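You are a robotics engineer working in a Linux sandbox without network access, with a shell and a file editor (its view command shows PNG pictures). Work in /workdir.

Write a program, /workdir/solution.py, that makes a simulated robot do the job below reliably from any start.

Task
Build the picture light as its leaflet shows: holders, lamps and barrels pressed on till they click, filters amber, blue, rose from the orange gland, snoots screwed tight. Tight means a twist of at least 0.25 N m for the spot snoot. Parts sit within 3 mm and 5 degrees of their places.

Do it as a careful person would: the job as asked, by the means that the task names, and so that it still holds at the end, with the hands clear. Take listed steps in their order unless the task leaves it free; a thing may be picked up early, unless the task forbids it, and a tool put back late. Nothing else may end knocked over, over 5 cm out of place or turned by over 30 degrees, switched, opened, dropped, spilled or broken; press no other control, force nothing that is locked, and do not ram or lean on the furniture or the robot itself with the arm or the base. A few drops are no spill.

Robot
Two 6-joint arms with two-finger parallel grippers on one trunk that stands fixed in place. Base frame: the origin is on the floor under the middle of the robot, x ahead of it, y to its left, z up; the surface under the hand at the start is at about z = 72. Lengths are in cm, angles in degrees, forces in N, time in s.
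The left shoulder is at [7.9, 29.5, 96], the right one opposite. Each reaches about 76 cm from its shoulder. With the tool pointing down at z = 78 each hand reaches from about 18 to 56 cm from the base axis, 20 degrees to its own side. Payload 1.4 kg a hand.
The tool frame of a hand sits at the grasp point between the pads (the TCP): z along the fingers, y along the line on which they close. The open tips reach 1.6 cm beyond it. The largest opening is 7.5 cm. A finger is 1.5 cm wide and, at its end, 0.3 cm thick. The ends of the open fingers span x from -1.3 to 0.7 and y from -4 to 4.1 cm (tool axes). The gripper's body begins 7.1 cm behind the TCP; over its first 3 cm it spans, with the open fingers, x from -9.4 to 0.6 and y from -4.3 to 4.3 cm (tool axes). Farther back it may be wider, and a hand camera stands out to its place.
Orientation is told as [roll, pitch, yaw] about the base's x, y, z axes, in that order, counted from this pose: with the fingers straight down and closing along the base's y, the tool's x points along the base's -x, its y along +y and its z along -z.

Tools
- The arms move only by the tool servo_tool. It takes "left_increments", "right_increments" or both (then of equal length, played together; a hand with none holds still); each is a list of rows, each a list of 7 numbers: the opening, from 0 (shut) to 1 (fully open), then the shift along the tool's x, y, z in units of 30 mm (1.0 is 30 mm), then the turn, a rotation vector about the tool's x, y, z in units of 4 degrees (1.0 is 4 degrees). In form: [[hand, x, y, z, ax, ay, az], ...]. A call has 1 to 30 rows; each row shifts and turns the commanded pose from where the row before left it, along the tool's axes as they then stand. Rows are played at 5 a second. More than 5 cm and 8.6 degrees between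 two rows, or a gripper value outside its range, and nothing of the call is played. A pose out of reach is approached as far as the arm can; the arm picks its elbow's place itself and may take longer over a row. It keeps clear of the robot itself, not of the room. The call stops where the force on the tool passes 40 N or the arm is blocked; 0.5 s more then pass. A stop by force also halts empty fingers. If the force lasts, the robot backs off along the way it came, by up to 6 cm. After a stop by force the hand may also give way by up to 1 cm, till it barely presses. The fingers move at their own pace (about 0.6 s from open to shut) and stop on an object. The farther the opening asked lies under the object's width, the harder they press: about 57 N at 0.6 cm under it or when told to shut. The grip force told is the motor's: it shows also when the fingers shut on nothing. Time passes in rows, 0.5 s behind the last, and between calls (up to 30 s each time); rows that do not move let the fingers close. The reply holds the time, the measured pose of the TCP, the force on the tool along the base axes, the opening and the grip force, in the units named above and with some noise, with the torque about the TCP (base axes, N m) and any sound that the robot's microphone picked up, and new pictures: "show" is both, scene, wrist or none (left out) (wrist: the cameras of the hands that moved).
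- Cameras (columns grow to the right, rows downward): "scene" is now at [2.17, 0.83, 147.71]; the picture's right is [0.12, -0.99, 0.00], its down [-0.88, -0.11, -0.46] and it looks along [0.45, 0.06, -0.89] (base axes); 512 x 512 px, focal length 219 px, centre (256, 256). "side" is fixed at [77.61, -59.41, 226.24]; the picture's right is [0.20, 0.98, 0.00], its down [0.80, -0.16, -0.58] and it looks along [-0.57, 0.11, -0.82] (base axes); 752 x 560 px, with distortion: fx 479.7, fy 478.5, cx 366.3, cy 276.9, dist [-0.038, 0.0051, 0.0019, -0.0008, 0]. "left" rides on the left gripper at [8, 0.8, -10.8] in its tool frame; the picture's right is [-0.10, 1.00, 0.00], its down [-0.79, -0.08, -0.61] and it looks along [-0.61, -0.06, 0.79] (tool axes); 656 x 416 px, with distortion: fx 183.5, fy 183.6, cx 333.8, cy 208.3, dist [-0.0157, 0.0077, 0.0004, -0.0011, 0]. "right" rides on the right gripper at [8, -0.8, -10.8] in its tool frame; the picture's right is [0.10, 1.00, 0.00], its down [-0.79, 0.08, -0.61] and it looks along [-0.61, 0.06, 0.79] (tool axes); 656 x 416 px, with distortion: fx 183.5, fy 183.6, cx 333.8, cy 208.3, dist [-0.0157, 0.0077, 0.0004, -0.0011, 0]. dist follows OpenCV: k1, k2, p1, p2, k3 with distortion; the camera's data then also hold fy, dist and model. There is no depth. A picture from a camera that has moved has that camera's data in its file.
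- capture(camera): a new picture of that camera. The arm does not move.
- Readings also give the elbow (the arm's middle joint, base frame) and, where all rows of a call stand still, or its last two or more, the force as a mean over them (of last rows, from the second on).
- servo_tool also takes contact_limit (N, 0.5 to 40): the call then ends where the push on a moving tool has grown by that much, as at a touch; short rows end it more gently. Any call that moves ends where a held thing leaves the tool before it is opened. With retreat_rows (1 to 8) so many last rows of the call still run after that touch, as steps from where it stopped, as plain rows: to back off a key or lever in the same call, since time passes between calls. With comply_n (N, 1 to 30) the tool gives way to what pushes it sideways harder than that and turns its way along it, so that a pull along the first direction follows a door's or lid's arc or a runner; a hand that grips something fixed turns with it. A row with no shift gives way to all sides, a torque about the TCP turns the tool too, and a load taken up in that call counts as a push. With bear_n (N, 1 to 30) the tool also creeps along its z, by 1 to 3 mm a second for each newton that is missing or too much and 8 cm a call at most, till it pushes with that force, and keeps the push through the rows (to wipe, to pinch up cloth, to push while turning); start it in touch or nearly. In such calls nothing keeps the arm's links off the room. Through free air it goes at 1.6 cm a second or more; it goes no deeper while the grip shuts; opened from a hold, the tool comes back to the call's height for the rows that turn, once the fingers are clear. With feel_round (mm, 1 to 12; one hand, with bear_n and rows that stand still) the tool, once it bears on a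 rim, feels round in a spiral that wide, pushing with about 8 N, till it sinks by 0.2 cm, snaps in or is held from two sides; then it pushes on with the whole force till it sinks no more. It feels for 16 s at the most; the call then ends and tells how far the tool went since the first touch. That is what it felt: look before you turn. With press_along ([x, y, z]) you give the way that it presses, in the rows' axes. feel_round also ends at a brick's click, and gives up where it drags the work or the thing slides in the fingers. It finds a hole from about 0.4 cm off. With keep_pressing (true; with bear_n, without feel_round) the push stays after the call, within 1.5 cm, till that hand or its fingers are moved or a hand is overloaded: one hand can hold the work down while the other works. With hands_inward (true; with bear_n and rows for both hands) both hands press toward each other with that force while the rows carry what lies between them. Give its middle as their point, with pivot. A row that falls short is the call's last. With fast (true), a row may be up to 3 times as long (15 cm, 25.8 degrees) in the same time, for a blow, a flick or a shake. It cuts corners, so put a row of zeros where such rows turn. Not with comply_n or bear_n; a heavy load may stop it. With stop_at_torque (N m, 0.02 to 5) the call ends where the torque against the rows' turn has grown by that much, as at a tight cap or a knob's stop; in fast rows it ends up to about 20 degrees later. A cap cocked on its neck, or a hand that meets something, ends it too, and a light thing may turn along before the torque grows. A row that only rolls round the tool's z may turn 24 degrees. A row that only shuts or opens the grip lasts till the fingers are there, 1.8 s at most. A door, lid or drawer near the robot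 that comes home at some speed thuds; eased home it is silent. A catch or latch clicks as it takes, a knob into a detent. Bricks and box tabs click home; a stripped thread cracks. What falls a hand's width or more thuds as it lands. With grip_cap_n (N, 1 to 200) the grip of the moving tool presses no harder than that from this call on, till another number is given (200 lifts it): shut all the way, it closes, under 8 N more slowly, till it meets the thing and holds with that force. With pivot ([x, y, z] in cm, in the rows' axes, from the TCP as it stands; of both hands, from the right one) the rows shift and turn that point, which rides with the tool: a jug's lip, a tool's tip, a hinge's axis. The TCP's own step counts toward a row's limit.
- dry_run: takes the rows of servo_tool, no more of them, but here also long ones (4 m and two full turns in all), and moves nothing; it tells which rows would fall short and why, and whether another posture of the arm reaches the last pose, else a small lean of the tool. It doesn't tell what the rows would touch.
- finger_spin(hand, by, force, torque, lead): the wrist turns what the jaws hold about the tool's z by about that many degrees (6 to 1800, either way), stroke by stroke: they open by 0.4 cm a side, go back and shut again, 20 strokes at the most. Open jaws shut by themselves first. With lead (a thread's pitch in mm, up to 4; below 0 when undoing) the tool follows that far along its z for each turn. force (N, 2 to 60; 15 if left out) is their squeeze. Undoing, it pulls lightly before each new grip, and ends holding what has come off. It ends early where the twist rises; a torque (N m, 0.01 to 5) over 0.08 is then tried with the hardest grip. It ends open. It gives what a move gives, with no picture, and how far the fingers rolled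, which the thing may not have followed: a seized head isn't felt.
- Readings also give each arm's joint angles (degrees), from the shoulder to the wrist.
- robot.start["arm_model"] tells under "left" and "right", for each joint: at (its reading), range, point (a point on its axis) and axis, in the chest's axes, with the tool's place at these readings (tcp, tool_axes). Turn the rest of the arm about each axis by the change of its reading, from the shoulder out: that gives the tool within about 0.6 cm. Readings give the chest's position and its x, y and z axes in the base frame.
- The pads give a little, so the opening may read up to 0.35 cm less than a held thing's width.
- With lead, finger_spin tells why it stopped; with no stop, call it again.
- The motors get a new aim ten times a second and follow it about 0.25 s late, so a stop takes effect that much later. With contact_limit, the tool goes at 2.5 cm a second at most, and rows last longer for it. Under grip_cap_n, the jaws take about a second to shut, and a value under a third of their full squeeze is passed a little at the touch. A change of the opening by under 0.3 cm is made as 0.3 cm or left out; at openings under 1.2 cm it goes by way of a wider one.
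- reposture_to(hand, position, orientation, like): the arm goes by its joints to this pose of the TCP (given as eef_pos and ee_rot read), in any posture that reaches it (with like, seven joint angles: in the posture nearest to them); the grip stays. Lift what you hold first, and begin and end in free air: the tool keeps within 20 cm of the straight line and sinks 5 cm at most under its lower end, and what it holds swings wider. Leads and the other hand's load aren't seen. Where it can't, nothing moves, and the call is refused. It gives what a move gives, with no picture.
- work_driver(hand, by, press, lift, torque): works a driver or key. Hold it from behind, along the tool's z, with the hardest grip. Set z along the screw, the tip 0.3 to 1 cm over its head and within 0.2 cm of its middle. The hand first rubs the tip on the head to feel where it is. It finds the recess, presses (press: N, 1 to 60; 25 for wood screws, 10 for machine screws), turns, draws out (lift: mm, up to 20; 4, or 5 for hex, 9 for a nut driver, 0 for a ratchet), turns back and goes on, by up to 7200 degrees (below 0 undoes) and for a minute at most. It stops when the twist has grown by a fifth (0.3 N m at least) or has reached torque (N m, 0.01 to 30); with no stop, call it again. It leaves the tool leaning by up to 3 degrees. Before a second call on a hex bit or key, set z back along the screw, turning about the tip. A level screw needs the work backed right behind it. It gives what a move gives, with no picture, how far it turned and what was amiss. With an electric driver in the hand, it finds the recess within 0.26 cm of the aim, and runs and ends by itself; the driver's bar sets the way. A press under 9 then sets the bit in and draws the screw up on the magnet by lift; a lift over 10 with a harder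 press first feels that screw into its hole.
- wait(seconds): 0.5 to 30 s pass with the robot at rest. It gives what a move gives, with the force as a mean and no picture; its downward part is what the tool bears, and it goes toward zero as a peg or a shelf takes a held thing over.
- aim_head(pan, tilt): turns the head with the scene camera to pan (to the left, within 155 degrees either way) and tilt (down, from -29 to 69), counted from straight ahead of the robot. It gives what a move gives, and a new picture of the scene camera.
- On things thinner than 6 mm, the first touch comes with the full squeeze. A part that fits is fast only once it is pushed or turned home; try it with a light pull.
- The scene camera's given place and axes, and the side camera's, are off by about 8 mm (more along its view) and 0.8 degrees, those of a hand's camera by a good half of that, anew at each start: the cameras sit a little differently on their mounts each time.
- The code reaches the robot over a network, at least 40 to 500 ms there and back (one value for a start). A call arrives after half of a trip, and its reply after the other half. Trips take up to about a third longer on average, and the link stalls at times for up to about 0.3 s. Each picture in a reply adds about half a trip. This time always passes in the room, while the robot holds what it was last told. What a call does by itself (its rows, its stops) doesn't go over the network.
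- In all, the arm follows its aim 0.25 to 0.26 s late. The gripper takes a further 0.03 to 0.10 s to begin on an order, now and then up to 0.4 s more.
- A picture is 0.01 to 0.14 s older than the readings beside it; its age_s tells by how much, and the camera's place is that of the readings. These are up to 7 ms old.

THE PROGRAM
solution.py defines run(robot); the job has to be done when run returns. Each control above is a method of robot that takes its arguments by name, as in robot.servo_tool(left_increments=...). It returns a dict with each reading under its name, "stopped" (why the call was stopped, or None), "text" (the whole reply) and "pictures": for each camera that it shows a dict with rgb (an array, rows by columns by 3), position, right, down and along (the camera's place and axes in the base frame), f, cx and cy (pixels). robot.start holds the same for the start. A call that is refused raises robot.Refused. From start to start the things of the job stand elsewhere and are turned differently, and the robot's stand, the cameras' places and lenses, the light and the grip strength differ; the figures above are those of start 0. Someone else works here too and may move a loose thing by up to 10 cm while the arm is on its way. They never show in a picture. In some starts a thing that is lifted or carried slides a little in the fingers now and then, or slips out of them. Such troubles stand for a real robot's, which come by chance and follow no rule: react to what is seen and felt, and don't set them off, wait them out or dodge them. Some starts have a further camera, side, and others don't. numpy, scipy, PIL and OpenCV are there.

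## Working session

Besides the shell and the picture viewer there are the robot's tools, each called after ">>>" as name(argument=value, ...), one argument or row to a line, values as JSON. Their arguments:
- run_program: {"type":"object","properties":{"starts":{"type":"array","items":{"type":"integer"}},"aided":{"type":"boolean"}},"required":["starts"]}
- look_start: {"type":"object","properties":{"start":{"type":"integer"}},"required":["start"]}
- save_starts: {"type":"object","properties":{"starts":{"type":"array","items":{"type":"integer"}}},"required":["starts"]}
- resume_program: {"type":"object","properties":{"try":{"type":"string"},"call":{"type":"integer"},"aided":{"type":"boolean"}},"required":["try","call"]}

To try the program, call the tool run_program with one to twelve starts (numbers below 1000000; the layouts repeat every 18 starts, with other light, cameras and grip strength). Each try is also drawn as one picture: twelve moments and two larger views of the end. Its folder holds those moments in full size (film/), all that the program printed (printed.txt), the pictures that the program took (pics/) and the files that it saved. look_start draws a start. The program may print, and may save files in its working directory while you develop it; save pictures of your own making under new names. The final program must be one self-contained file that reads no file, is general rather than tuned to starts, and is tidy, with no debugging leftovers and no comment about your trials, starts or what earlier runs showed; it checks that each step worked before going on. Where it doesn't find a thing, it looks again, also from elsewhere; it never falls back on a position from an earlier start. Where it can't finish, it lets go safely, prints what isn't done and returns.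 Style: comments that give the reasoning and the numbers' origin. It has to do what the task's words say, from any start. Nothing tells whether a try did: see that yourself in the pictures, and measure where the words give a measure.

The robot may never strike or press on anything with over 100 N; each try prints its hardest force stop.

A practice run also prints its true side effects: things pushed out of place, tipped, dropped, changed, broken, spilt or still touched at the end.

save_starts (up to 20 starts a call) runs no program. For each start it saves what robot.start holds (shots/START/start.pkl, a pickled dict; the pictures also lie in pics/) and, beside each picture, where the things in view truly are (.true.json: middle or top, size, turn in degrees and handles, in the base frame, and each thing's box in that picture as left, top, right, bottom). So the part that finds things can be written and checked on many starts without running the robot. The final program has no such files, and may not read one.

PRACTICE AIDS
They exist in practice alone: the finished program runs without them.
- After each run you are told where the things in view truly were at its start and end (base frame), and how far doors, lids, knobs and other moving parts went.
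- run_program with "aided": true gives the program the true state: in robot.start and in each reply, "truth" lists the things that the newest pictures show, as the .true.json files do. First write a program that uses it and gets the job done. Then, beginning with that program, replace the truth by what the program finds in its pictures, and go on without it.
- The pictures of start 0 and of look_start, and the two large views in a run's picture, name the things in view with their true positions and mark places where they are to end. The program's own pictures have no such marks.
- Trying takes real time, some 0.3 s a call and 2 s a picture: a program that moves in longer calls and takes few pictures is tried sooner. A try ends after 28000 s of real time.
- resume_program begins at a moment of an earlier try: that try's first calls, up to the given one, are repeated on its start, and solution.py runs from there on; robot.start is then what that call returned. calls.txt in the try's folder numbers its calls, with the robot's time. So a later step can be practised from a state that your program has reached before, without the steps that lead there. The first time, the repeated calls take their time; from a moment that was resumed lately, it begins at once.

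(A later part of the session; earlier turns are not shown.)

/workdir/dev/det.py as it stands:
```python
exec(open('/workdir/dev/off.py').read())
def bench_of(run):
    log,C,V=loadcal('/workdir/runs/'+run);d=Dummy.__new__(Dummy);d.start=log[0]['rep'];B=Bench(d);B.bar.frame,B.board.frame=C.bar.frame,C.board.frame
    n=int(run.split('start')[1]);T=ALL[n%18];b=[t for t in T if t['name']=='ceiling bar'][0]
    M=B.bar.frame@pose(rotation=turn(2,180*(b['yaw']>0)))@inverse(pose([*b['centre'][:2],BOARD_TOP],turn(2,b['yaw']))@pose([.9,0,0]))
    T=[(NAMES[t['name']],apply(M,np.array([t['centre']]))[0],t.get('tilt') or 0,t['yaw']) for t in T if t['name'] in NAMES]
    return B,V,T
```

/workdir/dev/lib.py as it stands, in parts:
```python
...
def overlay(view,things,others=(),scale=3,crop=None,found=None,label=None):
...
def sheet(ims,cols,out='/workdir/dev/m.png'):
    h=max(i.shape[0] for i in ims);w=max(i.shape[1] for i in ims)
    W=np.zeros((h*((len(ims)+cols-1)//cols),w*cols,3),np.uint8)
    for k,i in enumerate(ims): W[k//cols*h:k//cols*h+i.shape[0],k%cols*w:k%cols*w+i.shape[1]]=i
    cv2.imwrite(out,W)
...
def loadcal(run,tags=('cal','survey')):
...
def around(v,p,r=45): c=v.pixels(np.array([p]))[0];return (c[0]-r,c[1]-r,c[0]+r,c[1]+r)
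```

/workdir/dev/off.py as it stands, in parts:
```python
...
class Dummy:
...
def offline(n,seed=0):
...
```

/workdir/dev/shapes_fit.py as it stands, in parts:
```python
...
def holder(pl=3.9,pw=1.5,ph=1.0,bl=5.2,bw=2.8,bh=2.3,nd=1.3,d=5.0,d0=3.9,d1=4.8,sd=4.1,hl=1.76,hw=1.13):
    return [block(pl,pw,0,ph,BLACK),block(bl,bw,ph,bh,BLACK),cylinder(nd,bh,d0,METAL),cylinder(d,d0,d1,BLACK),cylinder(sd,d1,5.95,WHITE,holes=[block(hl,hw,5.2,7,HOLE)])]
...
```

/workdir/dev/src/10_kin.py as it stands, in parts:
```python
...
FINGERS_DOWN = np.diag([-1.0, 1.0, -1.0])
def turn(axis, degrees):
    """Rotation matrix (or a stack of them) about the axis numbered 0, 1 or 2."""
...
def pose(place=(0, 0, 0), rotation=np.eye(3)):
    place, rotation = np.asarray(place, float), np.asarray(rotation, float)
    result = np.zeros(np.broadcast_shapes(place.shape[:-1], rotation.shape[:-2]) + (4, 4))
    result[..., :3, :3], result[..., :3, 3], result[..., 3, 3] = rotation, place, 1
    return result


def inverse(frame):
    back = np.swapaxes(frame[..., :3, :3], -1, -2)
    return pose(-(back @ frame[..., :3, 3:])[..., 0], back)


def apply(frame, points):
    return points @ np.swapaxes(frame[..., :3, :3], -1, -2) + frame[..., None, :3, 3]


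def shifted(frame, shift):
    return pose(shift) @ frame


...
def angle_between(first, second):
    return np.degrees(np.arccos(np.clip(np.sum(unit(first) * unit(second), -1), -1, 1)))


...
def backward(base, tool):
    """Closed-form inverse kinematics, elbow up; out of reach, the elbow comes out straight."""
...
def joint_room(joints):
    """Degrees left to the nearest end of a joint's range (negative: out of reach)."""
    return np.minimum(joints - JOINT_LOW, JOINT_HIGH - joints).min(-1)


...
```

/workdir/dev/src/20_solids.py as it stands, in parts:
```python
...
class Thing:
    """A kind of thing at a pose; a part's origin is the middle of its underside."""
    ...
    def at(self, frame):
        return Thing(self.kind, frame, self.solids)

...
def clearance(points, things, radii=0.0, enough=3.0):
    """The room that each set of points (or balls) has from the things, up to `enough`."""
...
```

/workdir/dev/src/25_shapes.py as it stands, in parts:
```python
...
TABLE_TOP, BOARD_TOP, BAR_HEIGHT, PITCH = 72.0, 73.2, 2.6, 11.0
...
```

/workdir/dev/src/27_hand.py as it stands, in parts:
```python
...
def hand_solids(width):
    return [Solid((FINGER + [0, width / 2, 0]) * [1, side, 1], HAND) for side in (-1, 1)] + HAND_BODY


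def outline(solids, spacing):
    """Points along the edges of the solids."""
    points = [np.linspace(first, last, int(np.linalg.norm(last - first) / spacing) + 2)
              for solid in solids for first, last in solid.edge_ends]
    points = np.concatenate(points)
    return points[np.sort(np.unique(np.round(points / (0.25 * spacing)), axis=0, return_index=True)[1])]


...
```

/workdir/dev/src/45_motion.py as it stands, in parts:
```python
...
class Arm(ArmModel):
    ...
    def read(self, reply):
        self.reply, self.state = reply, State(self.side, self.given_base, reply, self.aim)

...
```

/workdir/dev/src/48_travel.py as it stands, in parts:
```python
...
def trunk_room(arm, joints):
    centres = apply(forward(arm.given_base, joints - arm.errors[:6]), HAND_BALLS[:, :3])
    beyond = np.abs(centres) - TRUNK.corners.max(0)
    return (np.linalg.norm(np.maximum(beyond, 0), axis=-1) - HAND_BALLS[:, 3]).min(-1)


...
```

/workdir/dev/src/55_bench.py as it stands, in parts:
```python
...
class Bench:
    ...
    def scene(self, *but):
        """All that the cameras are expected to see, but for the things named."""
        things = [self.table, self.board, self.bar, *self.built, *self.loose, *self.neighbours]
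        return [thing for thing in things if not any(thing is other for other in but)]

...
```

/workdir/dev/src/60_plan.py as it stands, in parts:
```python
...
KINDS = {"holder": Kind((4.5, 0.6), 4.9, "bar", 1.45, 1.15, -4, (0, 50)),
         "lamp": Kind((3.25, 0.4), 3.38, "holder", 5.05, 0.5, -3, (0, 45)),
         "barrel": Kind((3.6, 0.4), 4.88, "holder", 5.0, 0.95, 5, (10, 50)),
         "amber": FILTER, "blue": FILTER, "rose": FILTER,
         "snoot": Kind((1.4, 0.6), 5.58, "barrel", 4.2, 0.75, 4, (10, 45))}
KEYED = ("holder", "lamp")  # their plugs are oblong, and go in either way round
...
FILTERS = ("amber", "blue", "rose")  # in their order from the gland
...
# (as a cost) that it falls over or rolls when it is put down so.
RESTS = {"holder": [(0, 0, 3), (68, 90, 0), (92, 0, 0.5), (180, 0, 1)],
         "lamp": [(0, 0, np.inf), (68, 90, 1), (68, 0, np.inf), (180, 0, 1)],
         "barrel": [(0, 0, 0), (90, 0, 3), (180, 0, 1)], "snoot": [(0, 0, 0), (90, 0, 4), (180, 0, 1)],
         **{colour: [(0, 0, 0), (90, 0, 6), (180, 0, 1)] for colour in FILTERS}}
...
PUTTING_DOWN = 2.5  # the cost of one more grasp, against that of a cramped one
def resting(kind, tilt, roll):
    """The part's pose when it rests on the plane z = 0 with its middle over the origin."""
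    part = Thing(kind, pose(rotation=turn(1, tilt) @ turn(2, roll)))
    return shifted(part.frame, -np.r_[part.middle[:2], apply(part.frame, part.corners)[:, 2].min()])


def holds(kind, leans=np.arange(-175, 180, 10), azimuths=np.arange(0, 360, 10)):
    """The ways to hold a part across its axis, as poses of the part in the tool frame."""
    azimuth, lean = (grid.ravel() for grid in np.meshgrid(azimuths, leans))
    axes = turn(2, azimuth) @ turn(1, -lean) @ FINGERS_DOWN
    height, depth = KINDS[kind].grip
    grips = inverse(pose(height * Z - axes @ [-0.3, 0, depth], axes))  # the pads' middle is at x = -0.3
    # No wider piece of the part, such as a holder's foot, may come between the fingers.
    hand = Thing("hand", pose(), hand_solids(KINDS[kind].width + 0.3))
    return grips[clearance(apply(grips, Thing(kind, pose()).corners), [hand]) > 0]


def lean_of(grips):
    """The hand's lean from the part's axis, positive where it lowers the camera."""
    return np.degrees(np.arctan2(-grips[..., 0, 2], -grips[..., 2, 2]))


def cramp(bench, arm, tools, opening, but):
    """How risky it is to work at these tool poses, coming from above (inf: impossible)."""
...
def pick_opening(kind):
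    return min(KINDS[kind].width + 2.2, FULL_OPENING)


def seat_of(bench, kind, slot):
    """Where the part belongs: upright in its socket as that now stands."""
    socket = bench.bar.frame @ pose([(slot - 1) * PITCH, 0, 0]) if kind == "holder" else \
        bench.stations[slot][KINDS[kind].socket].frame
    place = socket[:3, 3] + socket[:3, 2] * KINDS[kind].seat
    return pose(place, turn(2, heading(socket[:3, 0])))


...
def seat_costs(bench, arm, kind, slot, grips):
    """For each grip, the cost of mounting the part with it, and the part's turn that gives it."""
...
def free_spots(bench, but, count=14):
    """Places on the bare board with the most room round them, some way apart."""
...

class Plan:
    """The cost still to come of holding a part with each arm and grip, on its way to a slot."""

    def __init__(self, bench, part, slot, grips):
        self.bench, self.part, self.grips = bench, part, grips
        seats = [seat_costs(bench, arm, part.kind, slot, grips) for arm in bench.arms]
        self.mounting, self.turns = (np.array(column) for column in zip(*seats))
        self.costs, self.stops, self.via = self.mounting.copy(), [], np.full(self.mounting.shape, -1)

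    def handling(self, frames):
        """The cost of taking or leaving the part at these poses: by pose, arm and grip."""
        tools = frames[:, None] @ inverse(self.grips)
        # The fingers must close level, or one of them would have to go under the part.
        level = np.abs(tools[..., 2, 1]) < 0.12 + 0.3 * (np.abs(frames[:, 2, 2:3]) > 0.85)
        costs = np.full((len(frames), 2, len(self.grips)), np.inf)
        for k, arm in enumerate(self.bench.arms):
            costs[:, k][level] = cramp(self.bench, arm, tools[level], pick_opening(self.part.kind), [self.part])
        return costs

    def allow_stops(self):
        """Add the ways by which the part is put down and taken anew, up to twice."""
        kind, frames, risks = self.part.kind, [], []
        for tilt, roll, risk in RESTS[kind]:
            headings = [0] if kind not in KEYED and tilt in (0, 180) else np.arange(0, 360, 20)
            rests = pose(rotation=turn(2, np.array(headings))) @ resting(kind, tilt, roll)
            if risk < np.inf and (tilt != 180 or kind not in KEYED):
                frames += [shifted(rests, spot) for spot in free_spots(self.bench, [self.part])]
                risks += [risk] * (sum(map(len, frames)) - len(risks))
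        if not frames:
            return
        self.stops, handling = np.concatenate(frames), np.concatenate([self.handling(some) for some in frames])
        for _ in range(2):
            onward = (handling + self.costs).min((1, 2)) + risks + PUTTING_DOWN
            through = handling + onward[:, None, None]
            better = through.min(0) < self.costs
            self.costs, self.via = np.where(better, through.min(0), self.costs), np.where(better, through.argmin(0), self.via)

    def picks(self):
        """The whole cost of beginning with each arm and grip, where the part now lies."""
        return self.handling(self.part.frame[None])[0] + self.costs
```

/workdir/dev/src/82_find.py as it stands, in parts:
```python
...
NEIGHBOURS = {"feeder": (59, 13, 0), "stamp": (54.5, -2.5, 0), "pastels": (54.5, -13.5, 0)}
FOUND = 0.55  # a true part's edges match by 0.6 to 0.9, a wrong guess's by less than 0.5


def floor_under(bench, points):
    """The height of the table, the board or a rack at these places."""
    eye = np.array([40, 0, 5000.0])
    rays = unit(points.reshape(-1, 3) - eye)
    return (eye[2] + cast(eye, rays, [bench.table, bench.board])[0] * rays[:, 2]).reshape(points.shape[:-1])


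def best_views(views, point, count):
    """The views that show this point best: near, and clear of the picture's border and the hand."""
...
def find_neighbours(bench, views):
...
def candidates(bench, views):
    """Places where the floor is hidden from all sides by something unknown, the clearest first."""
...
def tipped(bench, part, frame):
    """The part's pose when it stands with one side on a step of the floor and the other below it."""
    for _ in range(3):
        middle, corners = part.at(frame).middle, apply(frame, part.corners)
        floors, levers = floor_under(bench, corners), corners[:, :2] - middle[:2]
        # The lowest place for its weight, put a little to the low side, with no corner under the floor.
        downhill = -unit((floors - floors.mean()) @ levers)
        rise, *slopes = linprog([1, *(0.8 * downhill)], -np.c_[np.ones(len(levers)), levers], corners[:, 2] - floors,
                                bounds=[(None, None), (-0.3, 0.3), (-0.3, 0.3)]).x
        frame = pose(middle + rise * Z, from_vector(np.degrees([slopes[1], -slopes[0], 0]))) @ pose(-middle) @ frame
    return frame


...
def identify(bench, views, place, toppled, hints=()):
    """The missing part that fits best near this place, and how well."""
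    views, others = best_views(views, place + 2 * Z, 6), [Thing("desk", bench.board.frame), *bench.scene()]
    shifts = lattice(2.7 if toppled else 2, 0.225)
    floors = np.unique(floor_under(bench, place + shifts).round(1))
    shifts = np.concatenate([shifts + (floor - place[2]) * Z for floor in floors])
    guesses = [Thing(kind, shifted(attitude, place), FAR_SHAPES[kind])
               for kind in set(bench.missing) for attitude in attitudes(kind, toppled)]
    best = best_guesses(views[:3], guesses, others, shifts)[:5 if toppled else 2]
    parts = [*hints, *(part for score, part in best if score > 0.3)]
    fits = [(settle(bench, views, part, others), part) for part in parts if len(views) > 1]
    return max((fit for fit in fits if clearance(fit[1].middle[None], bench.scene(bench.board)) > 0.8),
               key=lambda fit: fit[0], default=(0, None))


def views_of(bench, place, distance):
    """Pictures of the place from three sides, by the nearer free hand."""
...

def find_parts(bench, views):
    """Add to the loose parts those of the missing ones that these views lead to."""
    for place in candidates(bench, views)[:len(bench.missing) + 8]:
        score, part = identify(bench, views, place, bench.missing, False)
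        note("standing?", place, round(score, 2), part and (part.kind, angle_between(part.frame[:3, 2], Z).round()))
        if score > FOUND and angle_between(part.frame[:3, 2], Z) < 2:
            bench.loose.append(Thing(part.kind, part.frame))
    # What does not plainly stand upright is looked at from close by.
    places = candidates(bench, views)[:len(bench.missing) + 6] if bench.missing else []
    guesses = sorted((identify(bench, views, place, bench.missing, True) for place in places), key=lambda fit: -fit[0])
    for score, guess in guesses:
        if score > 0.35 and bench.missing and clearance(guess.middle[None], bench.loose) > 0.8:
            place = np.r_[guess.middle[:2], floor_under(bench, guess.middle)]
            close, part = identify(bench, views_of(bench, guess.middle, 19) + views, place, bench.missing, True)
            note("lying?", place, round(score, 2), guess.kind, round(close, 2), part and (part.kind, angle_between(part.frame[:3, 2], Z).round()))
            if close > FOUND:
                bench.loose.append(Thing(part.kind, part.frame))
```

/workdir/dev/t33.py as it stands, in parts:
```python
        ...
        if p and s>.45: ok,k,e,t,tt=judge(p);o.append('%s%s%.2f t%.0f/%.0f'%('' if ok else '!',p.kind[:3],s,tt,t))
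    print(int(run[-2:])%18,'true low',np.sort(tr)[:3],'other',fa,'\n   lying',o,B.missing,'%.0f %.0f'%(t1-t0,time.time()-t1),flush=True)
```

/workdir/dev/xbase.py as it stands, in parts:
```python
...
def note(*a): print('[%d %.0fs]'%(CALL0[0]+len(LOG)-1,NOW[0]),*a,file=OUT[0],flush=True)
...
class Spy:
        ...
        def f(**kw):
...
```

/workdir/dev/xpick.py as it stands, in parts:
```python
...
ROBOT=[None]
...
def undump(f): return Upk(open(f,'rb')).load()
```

```bash
cd /workdir; cat /tmp/bash_jobs.1000/bd4359b1a224/stdout | sed 's/true low//; s/other//' | cut -c1-330; tail -n 52 runs/032*/out.txt | head -21 | sed -E 's/lag \[[^]]*\]//; s/bar74.5 y-89//' | cut -c1-110
```

```text
0  [0.66 0.68 0.73]  [] 
   lying [hol0.82 t68/68] [holder] 36 16
1  [0.76 0.78 0.78]  [] 
   lying [lam0.62 t68/68] [lamp] 17 17
2  [0.61 0.61 0.67]  [] 
   lying [hol0.58 t92/84, hol0.85 t68/68, hol0.80 t82/84, hol0.78 t82/84] [holder, holder] 35 30
3  [0.58 0.7  0.73]  [sno0.87 t16/19, sno0.87 t16/19, !sno0.55 t0/92, !sno0.52 t0/68, !sno0.55 t0/92, sno0.85 t16/19] 
   lying [hol0.89 t68/68, sno0.88 t19/19, hol0.89 t68/68, sno0.88 t16/19, lam0.64 t68/68, hol0.84 t92/92, hol0.88 t68/68, !lam0.50 t68/68] [holder, holder, lamp, snoot] 38 57
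4  [0.63 0.72 0.73]  [sno0.56 t0/19, sno0.55 t16/19, sno0.56 t16/19] 
   lying [sno0.63 t15/19, lam0.65 t68/68, sno0.64 t16/19] [lamp, snoot] 18 23
5  [0.66 0.68 0.72]  [sno0.85 t20/22, sno0.86 t20/22, sno0.84 t20/22] 
   lying [sno0.85 t18/22, bar0.79 t90/90, sno0.87 t20/22, sno0.84 t20/22, !bar0.59 t99/90] [barrel, snoot] 18 19
6  [0.62 0.68 0.69]  [sno0.86 t19/24, sno0.87 t19/24, !sno0.71 t13/83, !sno0.71 t13/83, !sno0.63 t4/24] 
   lying [sno0.87 t19/24, sno0.88 t22/24, hol0.76 t68/68, hol0.78 t80/83, hol0.76 t68/68] [holder, holder, snoot] 41 35
7  [0.61 0.68 0.69]  [!lam0.50 t0/68] 
   lying [hol0.79 t68/68, hol0.86 t68/68, hol0.85 t68/68] [holder, holder] 32 24
8  [0.63 0.73 0.77]  [bar0.85 t17/21, sno0.86 t16/19, sno0.86 t16/19, bar0.88 t18/21] 
   lying [bar0.89 t18/21, lam0.70 t68/68, !bar0.52 t29/2, !bar0.45 t90/2, sno0.86 t16/19] [lamp, barrel, snoot] 19 34
9  [0.65 0.66 0.67]  [] 
   lying [hol0.61 t180/180, hol0.56 t180/180] [holder] 38 21
10  [0.71 0.73 0.74]  [bar0.80 t17/20] 
   lying [hol0.87 t68/68, hol0.86 t68/68, bar0.80 t17/20, hol0.86 t68/68, !lam0.48 t68/68, hol0.86 t68/68, hol0.71 t68/68, lam0.53 t68/97, !bar0.46 t23/20] [holder, holder, lamp, barrel] 34 68
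11  [0.67 0.75 0.76]  [] 
   lying [hol0.76 t68/68] [holder] 38 18
12  [0.66 0.69 0.77]  [sno0.82 t18/20, sno0.85 t18/20, sno0.81 t19/20] 
   lying [sno0.85 t16/20, sno0.85 t18/20, sno0.86 t19/20] [holder, snoot] 35 33
13  [0.7  0.72 0.77]  [] 
   lying [hol0.76 t68/68, hol0.76 t68/68] [holder] 33 19
14  [0.64 0.75 0.75]  [sno0.86 t19/24, sno0.87 t19/24, sno0.81 t19/24] 
   lying [sno0.87 t19/24, sno0.87 t19/24, !lam0.60 t68/69, hol0.80 t68/69] [holder, lamp, snoot] 40 49
15  [0.73 0.76 0.76]  [] 
   lying [] [holder] 34 15
16  [0.55 0.72 0.74]  [sno0.85 t19/24, sno0.83 t19/24, sno0.82 t19/24] 
   lying [sno0.86 t25/24, sno0.86 t25/24, hol0.86 t68/68, hol0.86 t68/68, hol0.87 t68/68] [holder, snoot] 31 42
17  [0.63 0.65 0.69]  [bar0.77 t19/24, bar0.76 t19/24] 
   lying [bar0.89 t25/24, bar0.89 t25/24, hol0.85 t92/92, !bar0.49 t18/24, hol0.78 t92/92] [holder, holder, barrel] 31 36
[314 0s] start  F [-4.1   2.61  3.98] tw 0.64   der77.6 y-90 rel82.1 y173 oot85.6 y-28
[315 562s] rest  F [-3.67  1.58  3.8 ] tw 0.60   der77.6 y-90 rel82.1 y173 oot85.6 y-28
[316 563s] rest  F [-3.65  1.86  3.85] tw 0.60   der77.6 y-90 rel82.1 y173 oot85.6 y-29
[317 565s] rest  F [-3.53  1.8   3.84] tw 0.52   der77.6 y-90 rel82.1 y173 oot85.6 y-29
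[318 566s] open  F [-1.04  0.54  1.16] tw 0.06   der77.6 y-90 rel82.1 y173 oot85.6 y-28
[320 572s] shut  F [-3.42  5.   -0.39] tw -0.02   der77.7 y-90 rel82.1 y173 oot85.6 y-28
[321 573s] 28.5  F [-3.33  2.87  4.12] tw 0.29   der77.7 y-90 rel82.1 y173 oot85.6 y-29
[322 575s] 27.0  F [-3.61  2.98  4.7 ] tw 0.50   der77.6 y-90 rel82.1 y173 oot85.6 y-29
[323 576s] 25.5  F [-3.29  2.7   5.09] tw 0.65   der77.6 y-90 rel82.1 y172 oot85.6 y-30
[324 578s] 24.0  F [-3.26  2.44  4.67] tw 0.65   der77.6 y-90 rel82.1 y171 oot85.6 y-31
[325 579s] 22.5  F [ 1.36 -3.39  7.48] tw 0.72   der77.6 y-91 rel82.1 y169 oot85.6 y-33
[326 580s] 21.0  F [-2.06  0.85  5.59] tw 0.66   der77.6 y-91 rel82.1 y168 oot85.6 y-34
[327 582s] 19.5  F [ 1.18 -3.78  7.83] tw 0.71   der77.6 y-91 rel82.1 y167 oot85.6 y-35
[328 583s] 18.0  F [-1.74  0.92  5.18] tw 0.67   der77.6 y-91 rel82.1 y165 oot85.6 y-37
[329 585s] 16.5  F [-2.02  0.94  3.16] tw 0.61   der77.6 y-91 rel82.1 y164 oot85.6 y-39
[330 586s] 15.0  F [ 1.76 -3.13  6.93] tw 0.69   der77.6 y-91 rel82.1 y163 oot85.6 y-40
[331 588s] 13.5  F [-1.78  0.8   5.61] tw 0.63   der77.6 y-91 rel82.1 y161 oot85.6 y-41
[332 589s] 12.0  F [-1.53  0.53  2.71] tw 0.64   der77.6 y-91 rel82.1 y160 oot85.6 y-43
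[333 591s] open  F [-0.94  0.77  1.5 ] tw 0.07   der77.6 y-90 rel82.1 y160 oot85.6 y-43
[335 594s] shut  F [-3.33  4.97 -0.1 ] tw -0.12   der77.7 y-90 rel82.1 y160 oot85.6 y-43
[336 596s] 24  F [-2.35  2.07  3.91] tw 0.49   der77.7 y-90 rel82.1 y160 oot85.6 y-43
```

```bash
cd /workdir; python3 - <<'E'
p='dev/src/82_find.py';s=open(p).read()
s=s.replace('''    for _ in range(3):
        middle, corners = part.at(frame).middle, apply(frame, part.corners)
''','''    points = outline(part.solids, 0.25)
    for _ in range(3):
        middle, corners = part.at(frame).middle, apply(frame, points)
''')
a=s.index('def find_parts(')
s=s[:a]+'''def find_parts(bench, views):
    """Add to the loose parts those of the missing ones that these views lead to."""
    for place in candidates(bench, views):
        score, part = identify(bench, views, place, False)
        if score > SURE and angle_between(part.frame[:3, 2], Z) < 2:
            bench.loose.append(Thing(part.kind, part.frame))
    # What does not plainly stand upright is looked at from close by.
    places, looked = candidates(bench, views)[:48] if bench.missing else [], []
    for first in range(0, len(places), 6):
        guesses = [identify(bench, views, place, True) for place in places[first:first + 6]]
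        for score, guess in sorted(guesses, key=lambda fit: -fit[0]):
            if score < 0.47 or not bench.missing or clearance(guess.middle[None], bench.loose + looked) < 0.8:
                continue
            place = np.r_[guess.middle[:2], floor_under(bench, guess.middle)]
            hints = [guess.at(guess.frame)] * (guess.kind in bench.missing)
            close, part = identify(bench, views_of(bench, guess.middle, 19) + views, place, True, hints)
            note("lying?", place, round(score, 2), guess.kind, round(close, 2), part and (part.kind, int(angle_between(part.frame[:3, 2], Z))))
            looked.append(guess)
            if close > FOUND:
                bench.loose.append(Thing(part.kind, part.frame))
'''
s=s.replace('''FOUND = 0.55  # a true part's edges match by 0.6 to 0.9, a wrong guess's by less than 0.5
''','''# A true part's edges match by 0.55 to 0.9. A wrong guess's stay under 0.5, or under 0.6 where
# another part lies.
FOUND, SURE = 0.53, 0.62
''')
s=s.replace('''    views, others = best_views(views, place + 2 * Z, 6), [Thing("desk", bench.board.frame), *bench.scene()]
    shifts''','''    views, others = best_views(views, place + 2 * Z, 6), [Thing("desk", bench.board.frame), *bench.scene()]
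    shifts''')
open(p,'w').write(s)
E
cat > dev/t34.py <<'E'
exec(open('/workdir/dev/off.py').read())
for n in range(18):
    B=offline(n)
    for s in range(3): B.stations[s]['holder']=Thing('holder',seat_of(B,'holder',s))
    B.loose=[p for p in B.loose if p.kind!='holder'];G=holds('lamp',np.arange(5,55,10),np.arange(0,180,10));L=lean_of(G).round();o=''
    for s in range(3):
        for a in B.arms:
            c=seat_costs(B,a,'lamp',s,G)[0];f=[np.mean(c[L==l]<12) for l in np.unique(L)];o+=' %s%d:%3.0f@%2d'%(a.side[0],s,100*max(f),np.unique(L)[np.argmax(f)])
    pk=''
    for p in B.loose:
        if p.kind=='lamp':
            G2=holds('lamp',np.arange(5,55,10));h=Plan(B,p,0,G2).handling(p.frame[None])[0];pk+=' (%.0f,%.0f)'%tuple(p.middle[:2])+''.join(c for c,x in zip('LR',h) if x.min()<12)+('*' if p.frame[2,2]<.9 else '')
    print('%2d bar %.0f %3.0f'%(n,*B.bar.frame[:2,3]),o,pk)
E
OMP_NUM_THREADS=1 python3 dev/t34.py
```

```text
 0 bar 35   5  l0:100@ 5 r0: 78@45 l1:100@ 5 r1:100@ 5 l2:100@ 5 r2:100@ 5  (47,30)L (26,23)LR (22,16)R
 1 bar 46   8  l0:100@ 5 r0: 33@45 l1:100@ 5 r1: 72@45 l2: 83@45 r2: 94@35  (24,20)LR (37,26)LR (31,46)*
 2 bar 49  -3  l0: 89@15 r0: 61@45 l1: 78@45 r1: 89@35 l2: 44@45 r2:100@ 5  (59,14)L (39,15)LR (61,1)L
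 3 bar 50   0  l0: 94@15 r0: 50@45 l1: 78@45 r1: 78@35 l2: 50@45 r2:100@15  (51,22)* (32,13)LR (63,14)L
 4 bar 45   5  l0:100@ 5 r0: 50@45 l1:100@ 5 r1: 83@45 l2: 78@45 r2:100@ 5  (31,24)LR (56,8)LR (41,27)L*
 5 bar 44  -0  l0:100@ 5 r0: 72@45 l1: 94@25 r1: 94@15 l2: 67@45 r2:100@ 5  (49,33)L (57,21)L (35,21)LR
 6 bar 52  -1  l0: 89@35 r0: 39@45 l1: 67@45 r1: 72@45 l2: 39@45 r2: 89@25  (45,19)LR (40,-1)LR (64,18)L
 7 bar 51   5  l0:100@15 r0: 17@45 l1: 83@35 r1: 67@45 l2: 61@45 r2: 89@45  (42,-2)LR (63,29)L (42,24)LR
 8 bar 36  10  l0:100@ 5 r0: 50@45 l1:100@ 5 r1: 89@25 l2:100@ 5 r2:100@ 5  (21,24) (34,36)L (28,32)*
 9 bar 55   1  l0: 83@45 r0: 17@45 l1: 67@45 r1: 67@45 l2: 33@45 r2: 83@45  (44,24)LR (38,24)LR (63,13)L
10 bar 40   7  l0:100@ 5 r0: 56@45 l1:100@ 5 r1: 89@25 l2:100@15 r2:100@ 5  (29,24)LR (20,33)* (50,25)L
11 bar 44  -3  l0:100@ 5 r0: 78@45 l1: 89@35 r1:100@ 5 l2: 61@45 r2:100@ 5  (31,6)LR (41,19)LR (52,12)LR
12 bar 45   0  l0:100@ 5 r0: 67@45 l1: 94@25 r1: 89@25 l2: 67@45 r2:100@ 5  (57,14)L (29,10)LR (56,25)L
13 bar 38  -4  l0:100@ 5 r0: 94@35 l1:100@15 r1:100@ 5 l2: 72@45 r2:100@ 5  (24,26)LR (49,34)L (47,21)LR
14 bar 45   0  l0:100@ 5 r0: 67@45 l1: 94@35 r1: 89@25 l2: 67@45 r2:100@ 5  (31,18)LR (55,44)* (55,12)LR
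15 bar 36  -3  l0:100@ 5 r0: 94@15 l1:100@ 5 r1:100@ 5 l2: 78@35 r2:100@ 5  (25,13)LR (29,1)LR (36,26)LR
16 bar 41   5  l0:100@ 5 r0: 56@45 l1:100@ 5 r1: 89@25 l2: 89@25 r2:100@ 5  (31,23)LR (31,14)LR (46,36)L
17 bar 46  10  l0:100@ 5 r0:  6@45 l1:100@ 5 r1: 67@45 l2: 89@35 r2: 89@25  (30,46)L (57,30)L (54,12)LR
```

```bash
cd /workdir; cp -r dev/src dev/old/src_1228a; python3 - <<'E'
p='dev/src/60_plan.py';s=open(p).read()
a=s.index('def holds(');b=s.index('def lean_of(')
s=s[:a]+'''def grip_at(kind, lean, azimuth):
    """A hold across the part's axis (or a stack of them), as the part's pose in the tool frame."""
    axes = turn(2, azimuth) @ turn(1, -lean) @ FINGERS_DOWN
    height, depth = KINDS[kind].grip
    return inverse(pose(height * Z - axes @ [-0.3, 0, depth], axes))  # the pads' middle is at x = -0.3


def holds(kind):
    azimuth, lean = (grid.ravel() for grid in np.meshgrid(np.arange(0, 360, 10), np.arange(-175, 180, 10)))
    grips = grip_at(kind, lean, azimuth)
    # No wider piece of the part, such as a holder's foot, may come between the fingers.
    hand = Thing("hand", pose(), hand_solids(KINDS[kind].width + 0.3))
    return grips[clearance(apply(grips, Thing(kind, pose()).corners), [hand]) > 0]


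'''+s[b:]
a=s.index('class Plan:')
s=s[:a]+'''class Plan:
    """The cost still to come of holding a part with each arm and grip, on its way to a slot."""

    def __init__(self, bench, part, slot):
        self.bench, self.part, self.grips = bench, part, holds(part.kind)
        self.costs = np.array([seat_costs(bench, arm, part.kind, slot, self.grips)[0] for arm in bench.arms])
        if part.kind == "lamp" and part.middle[2] < BOARD_TOP + 5:
            # On the floor, the turn of its plug is not known; an unlucky one means standing it on a holder.
            leans = lean_of(self.grips).round()
            for same in leans == np.unique(leans)[:, None]:
                costs = self.costs[:, same]
                self.costs[:, same] = np.minimum(costs, costs.min(1, keepdims=True) + 10).mean(1, keepdims=True)
        self.stops, self.onward = np.zeros((0, 4, 4)), np.zeros(0)

    def handling(self, frames, grips):
        """The cost of taking or leaving the part at these poses: by pose, arm and grip."""
        tools = frames[:, None] @ inverse(grips)
        # The fingers must close level, or one of them would have to go under the part.
        level = np.abs(tools[..., 2, 1]) < 0.12 + 0.3 * (np.abs(frames[:, 2, 2:3]) > 0.85)
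        costs = np.full((len(frames), 2, len(grips)), np.inf)
        for k, arm in enumerate(self.bench.arms):
            costs[:, k][level] = cramp(self.bench, arm, tools[level], pick_opening(self.part.kind), [self.part])
        return costs

    def allow_stops(self):
        """Add the ways by which the part is put down and taken anew, up to three times."""
        kind, spots, frames, risks = self.part.kind, free_spots(self.bench, [self.part]), [], []
        for tilt, roll, risk in RESTS[kind]:
            headings = [0] if kind not in KEYED and tilt in (0, 180) else np.arange(0, 360, 20)
            rests = pose(rotation=turn(2, np.array(headings))) @ resting(kind, tilt, roll)
            if risk < np.inf:
                frames += [shifted(rests, spot) for spot in spots]
                risks += [risk] * (len(rests) * len(spots))
        self.stops, handling = np.concatenate(frames), np.concatenate([self.handling(some, self.grips) for some in frames])
        for _ in range(3):
            self.onward = (handling + self.costs).min((1, 2)) + risks + PUTTING_DOWN
            self.costs = np.minimum(self.costs, (handling + self.onward[:, None, None]).min(0))

    def first_grasp(self):
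        """The whole cost, the arm and the grip with which to take the part where it lies."""
        costs = self.handling(self.part.frame[None], self.grips)[0] + self.costs
        k, grip = np.unravel_index(costs.argmin(), costs.shape)
        return costs.min(), self.bench.arms[k], self.grips[grip]

    def best_stop(self, arm):
        """The cost and the pose of the best place for the arm to put the part down, as it now holds it."""
        if not len(self.stops):
            self.allow_stops()
        # What is round rests at any turn about its axis, and so does a lamp on its side.
        turns = np.arange(0, 360, 180 if self.part.kind == "holder" else 5)
        costs = self.handling(self.stops, arm.held.grip @ pose(rotation=turn(2, turns)))[:, self.bench.arms.index(arm)]
        totals = costs + np.minimum(self.onward, 99)[:, None]
        stop, k = np.unravel_index(totals.argmin(), totals.shape)
        return totals.min(), self.stops[stop] @ pose(rotation=turn(2, -turns[k]))
'''
s=s.replace('''"holder": [(0, 0, 3), (68, 90, 0), (92, 0, 0.5), (180, 0, 1)],
         "lamp": [(0, 0, np.inf), (68, 90, 1), (68, 0, np.inf), (180, 0, 1)],''','''"holder": [(0, 0, 3), (68, 90, 0), (92, 0, 0.5), (180, 0, np.inf)],
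         "lamp": [(0, 0, np.inf), (68, 90, 1), (180, 0, np.inf)],''')
open(p,'w').write(s)
p='dev/src/55_bench.py';s=open(p).read()
open(p,'w').write(s)
E
cat > dev/t35.py <<'E'
exec(open('/workdir/dev/off.py').read())
import time
for n in range(36,45):
    ROBOT[0]=Dummy(0);_,B,order=undump('/workdir/runs/033_start%d/found.ck'%n);o=[];t0=time.time()
    for kind in KINDS:
        for p in [p for p in B.loose if p.kind==kind]:
            slots=[order[FILTERS.index(kind)]] if kind in FILTERS else range(3)
            cs=[Plan(B,p,s).first_grasp()[0] for s in slots]
            if min(cs)>5 or p.frame[2,2]<.9:
                t1=time.time();pl=Plan(B,p,slots[int(np.argmin(cs))] if min(cs)<99 else slots[len(slots)//2]);pl.allow_stops();c,a,g=pl.first_grasp()
                o.append('%s(%.0f,%.0f t%.0f) %.0f>%.0f %s%.0f %.0fs'%(kind[:3],*p.middle[:2],angle_between(p.frame[:3,2],Z),min(cs),c,a.side[0],lean_of(g),time.time()-t1))
        for s in ([order[FILTERS.index(kind)]] if kind in FILTERS else range(3)): B.stations[s][kind]=Thing(kind,seat_of(B,kind,s))
        B.loose=[p for p in B.loose if p.kind!=kind]
    print(n%18,' | '.join(o),'T%.0f'%(time.time()-t0),flush=True)
E
OMP_NUM_THREADS=1 timeout 560 python3 dev/t35.py
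```

```text
0 hol(41,-38 t68) inf>6 r-65 40s | bar(19,-14 t0) inf>5 l-35 7s | amb(20,2 t0) inf>5 r-25 7s | sno(20,43 t0) inf>23 l-35 7s T77
1 lam(31,46 t68) inf>9 l105 3s T18
2 hol(44,-46 t68) 4>4 r45 22s | hol(35,-45 t82) 6>6 r45 21s | sno(55,33 t0) inf>4 l5 8s T64
3 hol(42,-27 t67) inf>6 r-75 27s | hol(61,-44 t92) inf>inf l-175 26s | lam(51,22 t68) inf>inf l-175 2s T66
4 lam(43,26 t68) inf>7 l75 3s T16
5 bar(29,-45 t90) inf>11 r95 7s T22
6 hol(64,-45 t80) inf>inf l-175 19s | lam(48,-47 t66) inf>inf l-175 2s | amb(62,-2 t0) inf>inf l-175 7s | ros(41,28 t0) inf>3 l5 8s T46
7 hol(66,-37 t68) inf>6 r-35 27s | hol(45,-37 t68) 3>3 r35 28s | amb(53,-18 t0) inf>3 r15 7s T72
8 hol(19,-7 t0) inf>7 r-35 39s | lam(21,24 t0) inf>inf l-175 3s | lam(28,31 t68) inf>inf l-175 3s | amb(19,14 t0) inf>5 l-25 8s T70
```

```bash
cd /workdir; cat > dev/t36.py <<'E'
exec(open('/workdir/dev/off.py').read())
def why(B,p):
    G=holds(p.kind);tools=p.frame@inverse(G);print(p.kind,p.middle,'axis',p.frame[:3,2])
    for a in B.arms:
        ok=tools[:,2,2]<-.45;J=backward(a.base,np.stack([shifted(tools,u*Z) for u in(0,1.5,7)],1));r=ok&(joint_room(J).min(1)>0);t=r&(trunk_room(a,J).min(1)>.3)
        if not r.any(): continue
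        c=cramp(B,a,tools,pick_opening(p.kind),[p]);f=np.isfinite(c);lv=np.degrees(np.arcsin(np.abs(tools[:,2,1])))
        print('  ',a.side,'reach',r.sum(),'minlevel %.0f'%lv[r].min(),'trunk',t.sum(),'minlevel %.0f'%lv[t].min(initial=99),'free',f.sum(),[(int(lv[i]),int(lean_of(G[i])),round(float(c[i]),1)) for i in np.argsort(c+lv/20)[:4] if f[i]])
for n,at in((39,(61,-44)),(39,(51,22)),(42,(64,-45)),(42,(62,-2)),(44,(21,24)),(44,(28,31))):
    ROBOT[0]=Dummy(0);_,B,order=undump('/workdir/runs/033_start%d/found.ck'%n);p=min(B.loose,key=lambda p:np.hypot(*(p.middle[:2]-at)));why(B,p)
E
OMP_NUM_THREADS=1 timeout 560 python3 dev/t36.py
```

```text
holder [ 61.25 -44.42  74.42] axis [ 0.11 -0.99 -0.04]
   right reach 58 minlevel 1 trunk 58 minlevel 1 free 6 [(10, -105, 1.9), (10, -115, 2.1), (10, 125, 2.5), (20, -95, 2.4)]
lamp [50.69 21.85 74.52] axis [ 0.19 -0.91  0.37]
   left reach 99 minlevel 0 trunk 99 minlevel 0 free 23 [(0, -85, 1.1), (0, 95, 1.1), (0, 85, 1.1), (0, -95, 1.2)]
   right reach 38 minlevel 37 trunk 38 minlevel 37 free 0 []
holder [ 63.87 -45.39  74.11] axis [ 0.65 -0.74  0.17]
   right reach 20 minlevel 2 trunk 20 minlevel 2 free 0 []
amber [61.74 -1.9  73.89] axis [ 0. -0.  1.]
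   left reach 17 minlevel 0 trunk 17 minlevel 0 free 3 [(0, 45, 1.7), (0, 45, 3.3), (0, 45, 3.5)]
   right reach 23 minlevel 0 trunk 23 minlevel 0 free 6 [(0, 45, 1.6), (0, 45, 1.7), (0, 35, 1.8), (0, 35, 2.2)]
lamp [20.58 23.86 74.8 ] axis [-0. -0.  1.]
   left reach 224 minlevel 0 trunk 67 minlevel 0 free 24 [(0, -25, 0.3), (0, -25, 0.3), (0, -25, 0.4), (0, -25, 0.4)]
   right reach 58 minlevel 0 trunk 4 minlevel 0 free 2 [(0, -25, 1.9), (0, -35, 2.2)]
lamp [27.82 31.46 74.49] axis [ 0.16 -0.91  0.37]
   left reach 182 minlevel 4 trunk 169 minlevel 4 free 26 [(3, 75, 0.7), (5, 75, 0.7), (5, 65, 0.7), (3, 65, 1.0)]
   right reach 45 minlevel 4 trunk 27 minlevel 4 free 0 []
```

```bash
cd /workdir; cat > dev/t32.py <<'E'
exec(open('/workdir/dev/det.py').read())
ims=[]
run='033_start42';B,V,T=bench_of(run);W=loadcal('/workdir/runs/'+run,('close',))[2];ROBOT[0]=Dummy(0);_,B2,order=undump('/workdir/runs/%s/found.ck'%run)
p=min(B2.loose,key=lambda p:np.hypot(*(p.middle[:2]-(64,-45))));print([(t.kind,t.middle) for t in B2.neighbours],B2.board.frame[:2,3])
for v in best_views(W,p.middle,3): ims.append(overlay(v,[p,*B2.neighbours],B2.scene(),2,around(v,p.middle,80)))
for n,at in((27,None),(30,None),(33,None)):
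    B,V,T=bench_of('011_start%d'%n);k,c,t,y=max([t for t in T if t[0]=='holder'],key=lambda t:t[2]);print(n%18,c,t,y,B.board.frame[:2,3]);find_neighbours(B,V)
    v=best_views(V,c,1)[0];ims.append(overlay(v,B.neighbours,B.scene(),3,around(v,c,53)))
sheet(ims,3)
E
OMP_NUM_THREADS=1 python3 dev/t32.py
```

```text
[('feeder', array([ 62.04, -58.83,  75.75])), ('stamp', array([ 47.96, -54.44,  73.2 ])), ('pastels', array([ 36.57, -53.77,  73.1 ]))] [50.41 -2.7 ]
9 [ 38.03 -48.24  75.  ] 180 -92.0 [52.88  0.07]
12 [ 48.29 -50.19  75.  ] 180 109.0 [43.77 -0.28]
15 [ 36.79 -56.46  74.6 ] 92 89.0 [33.13 -2.53]
```

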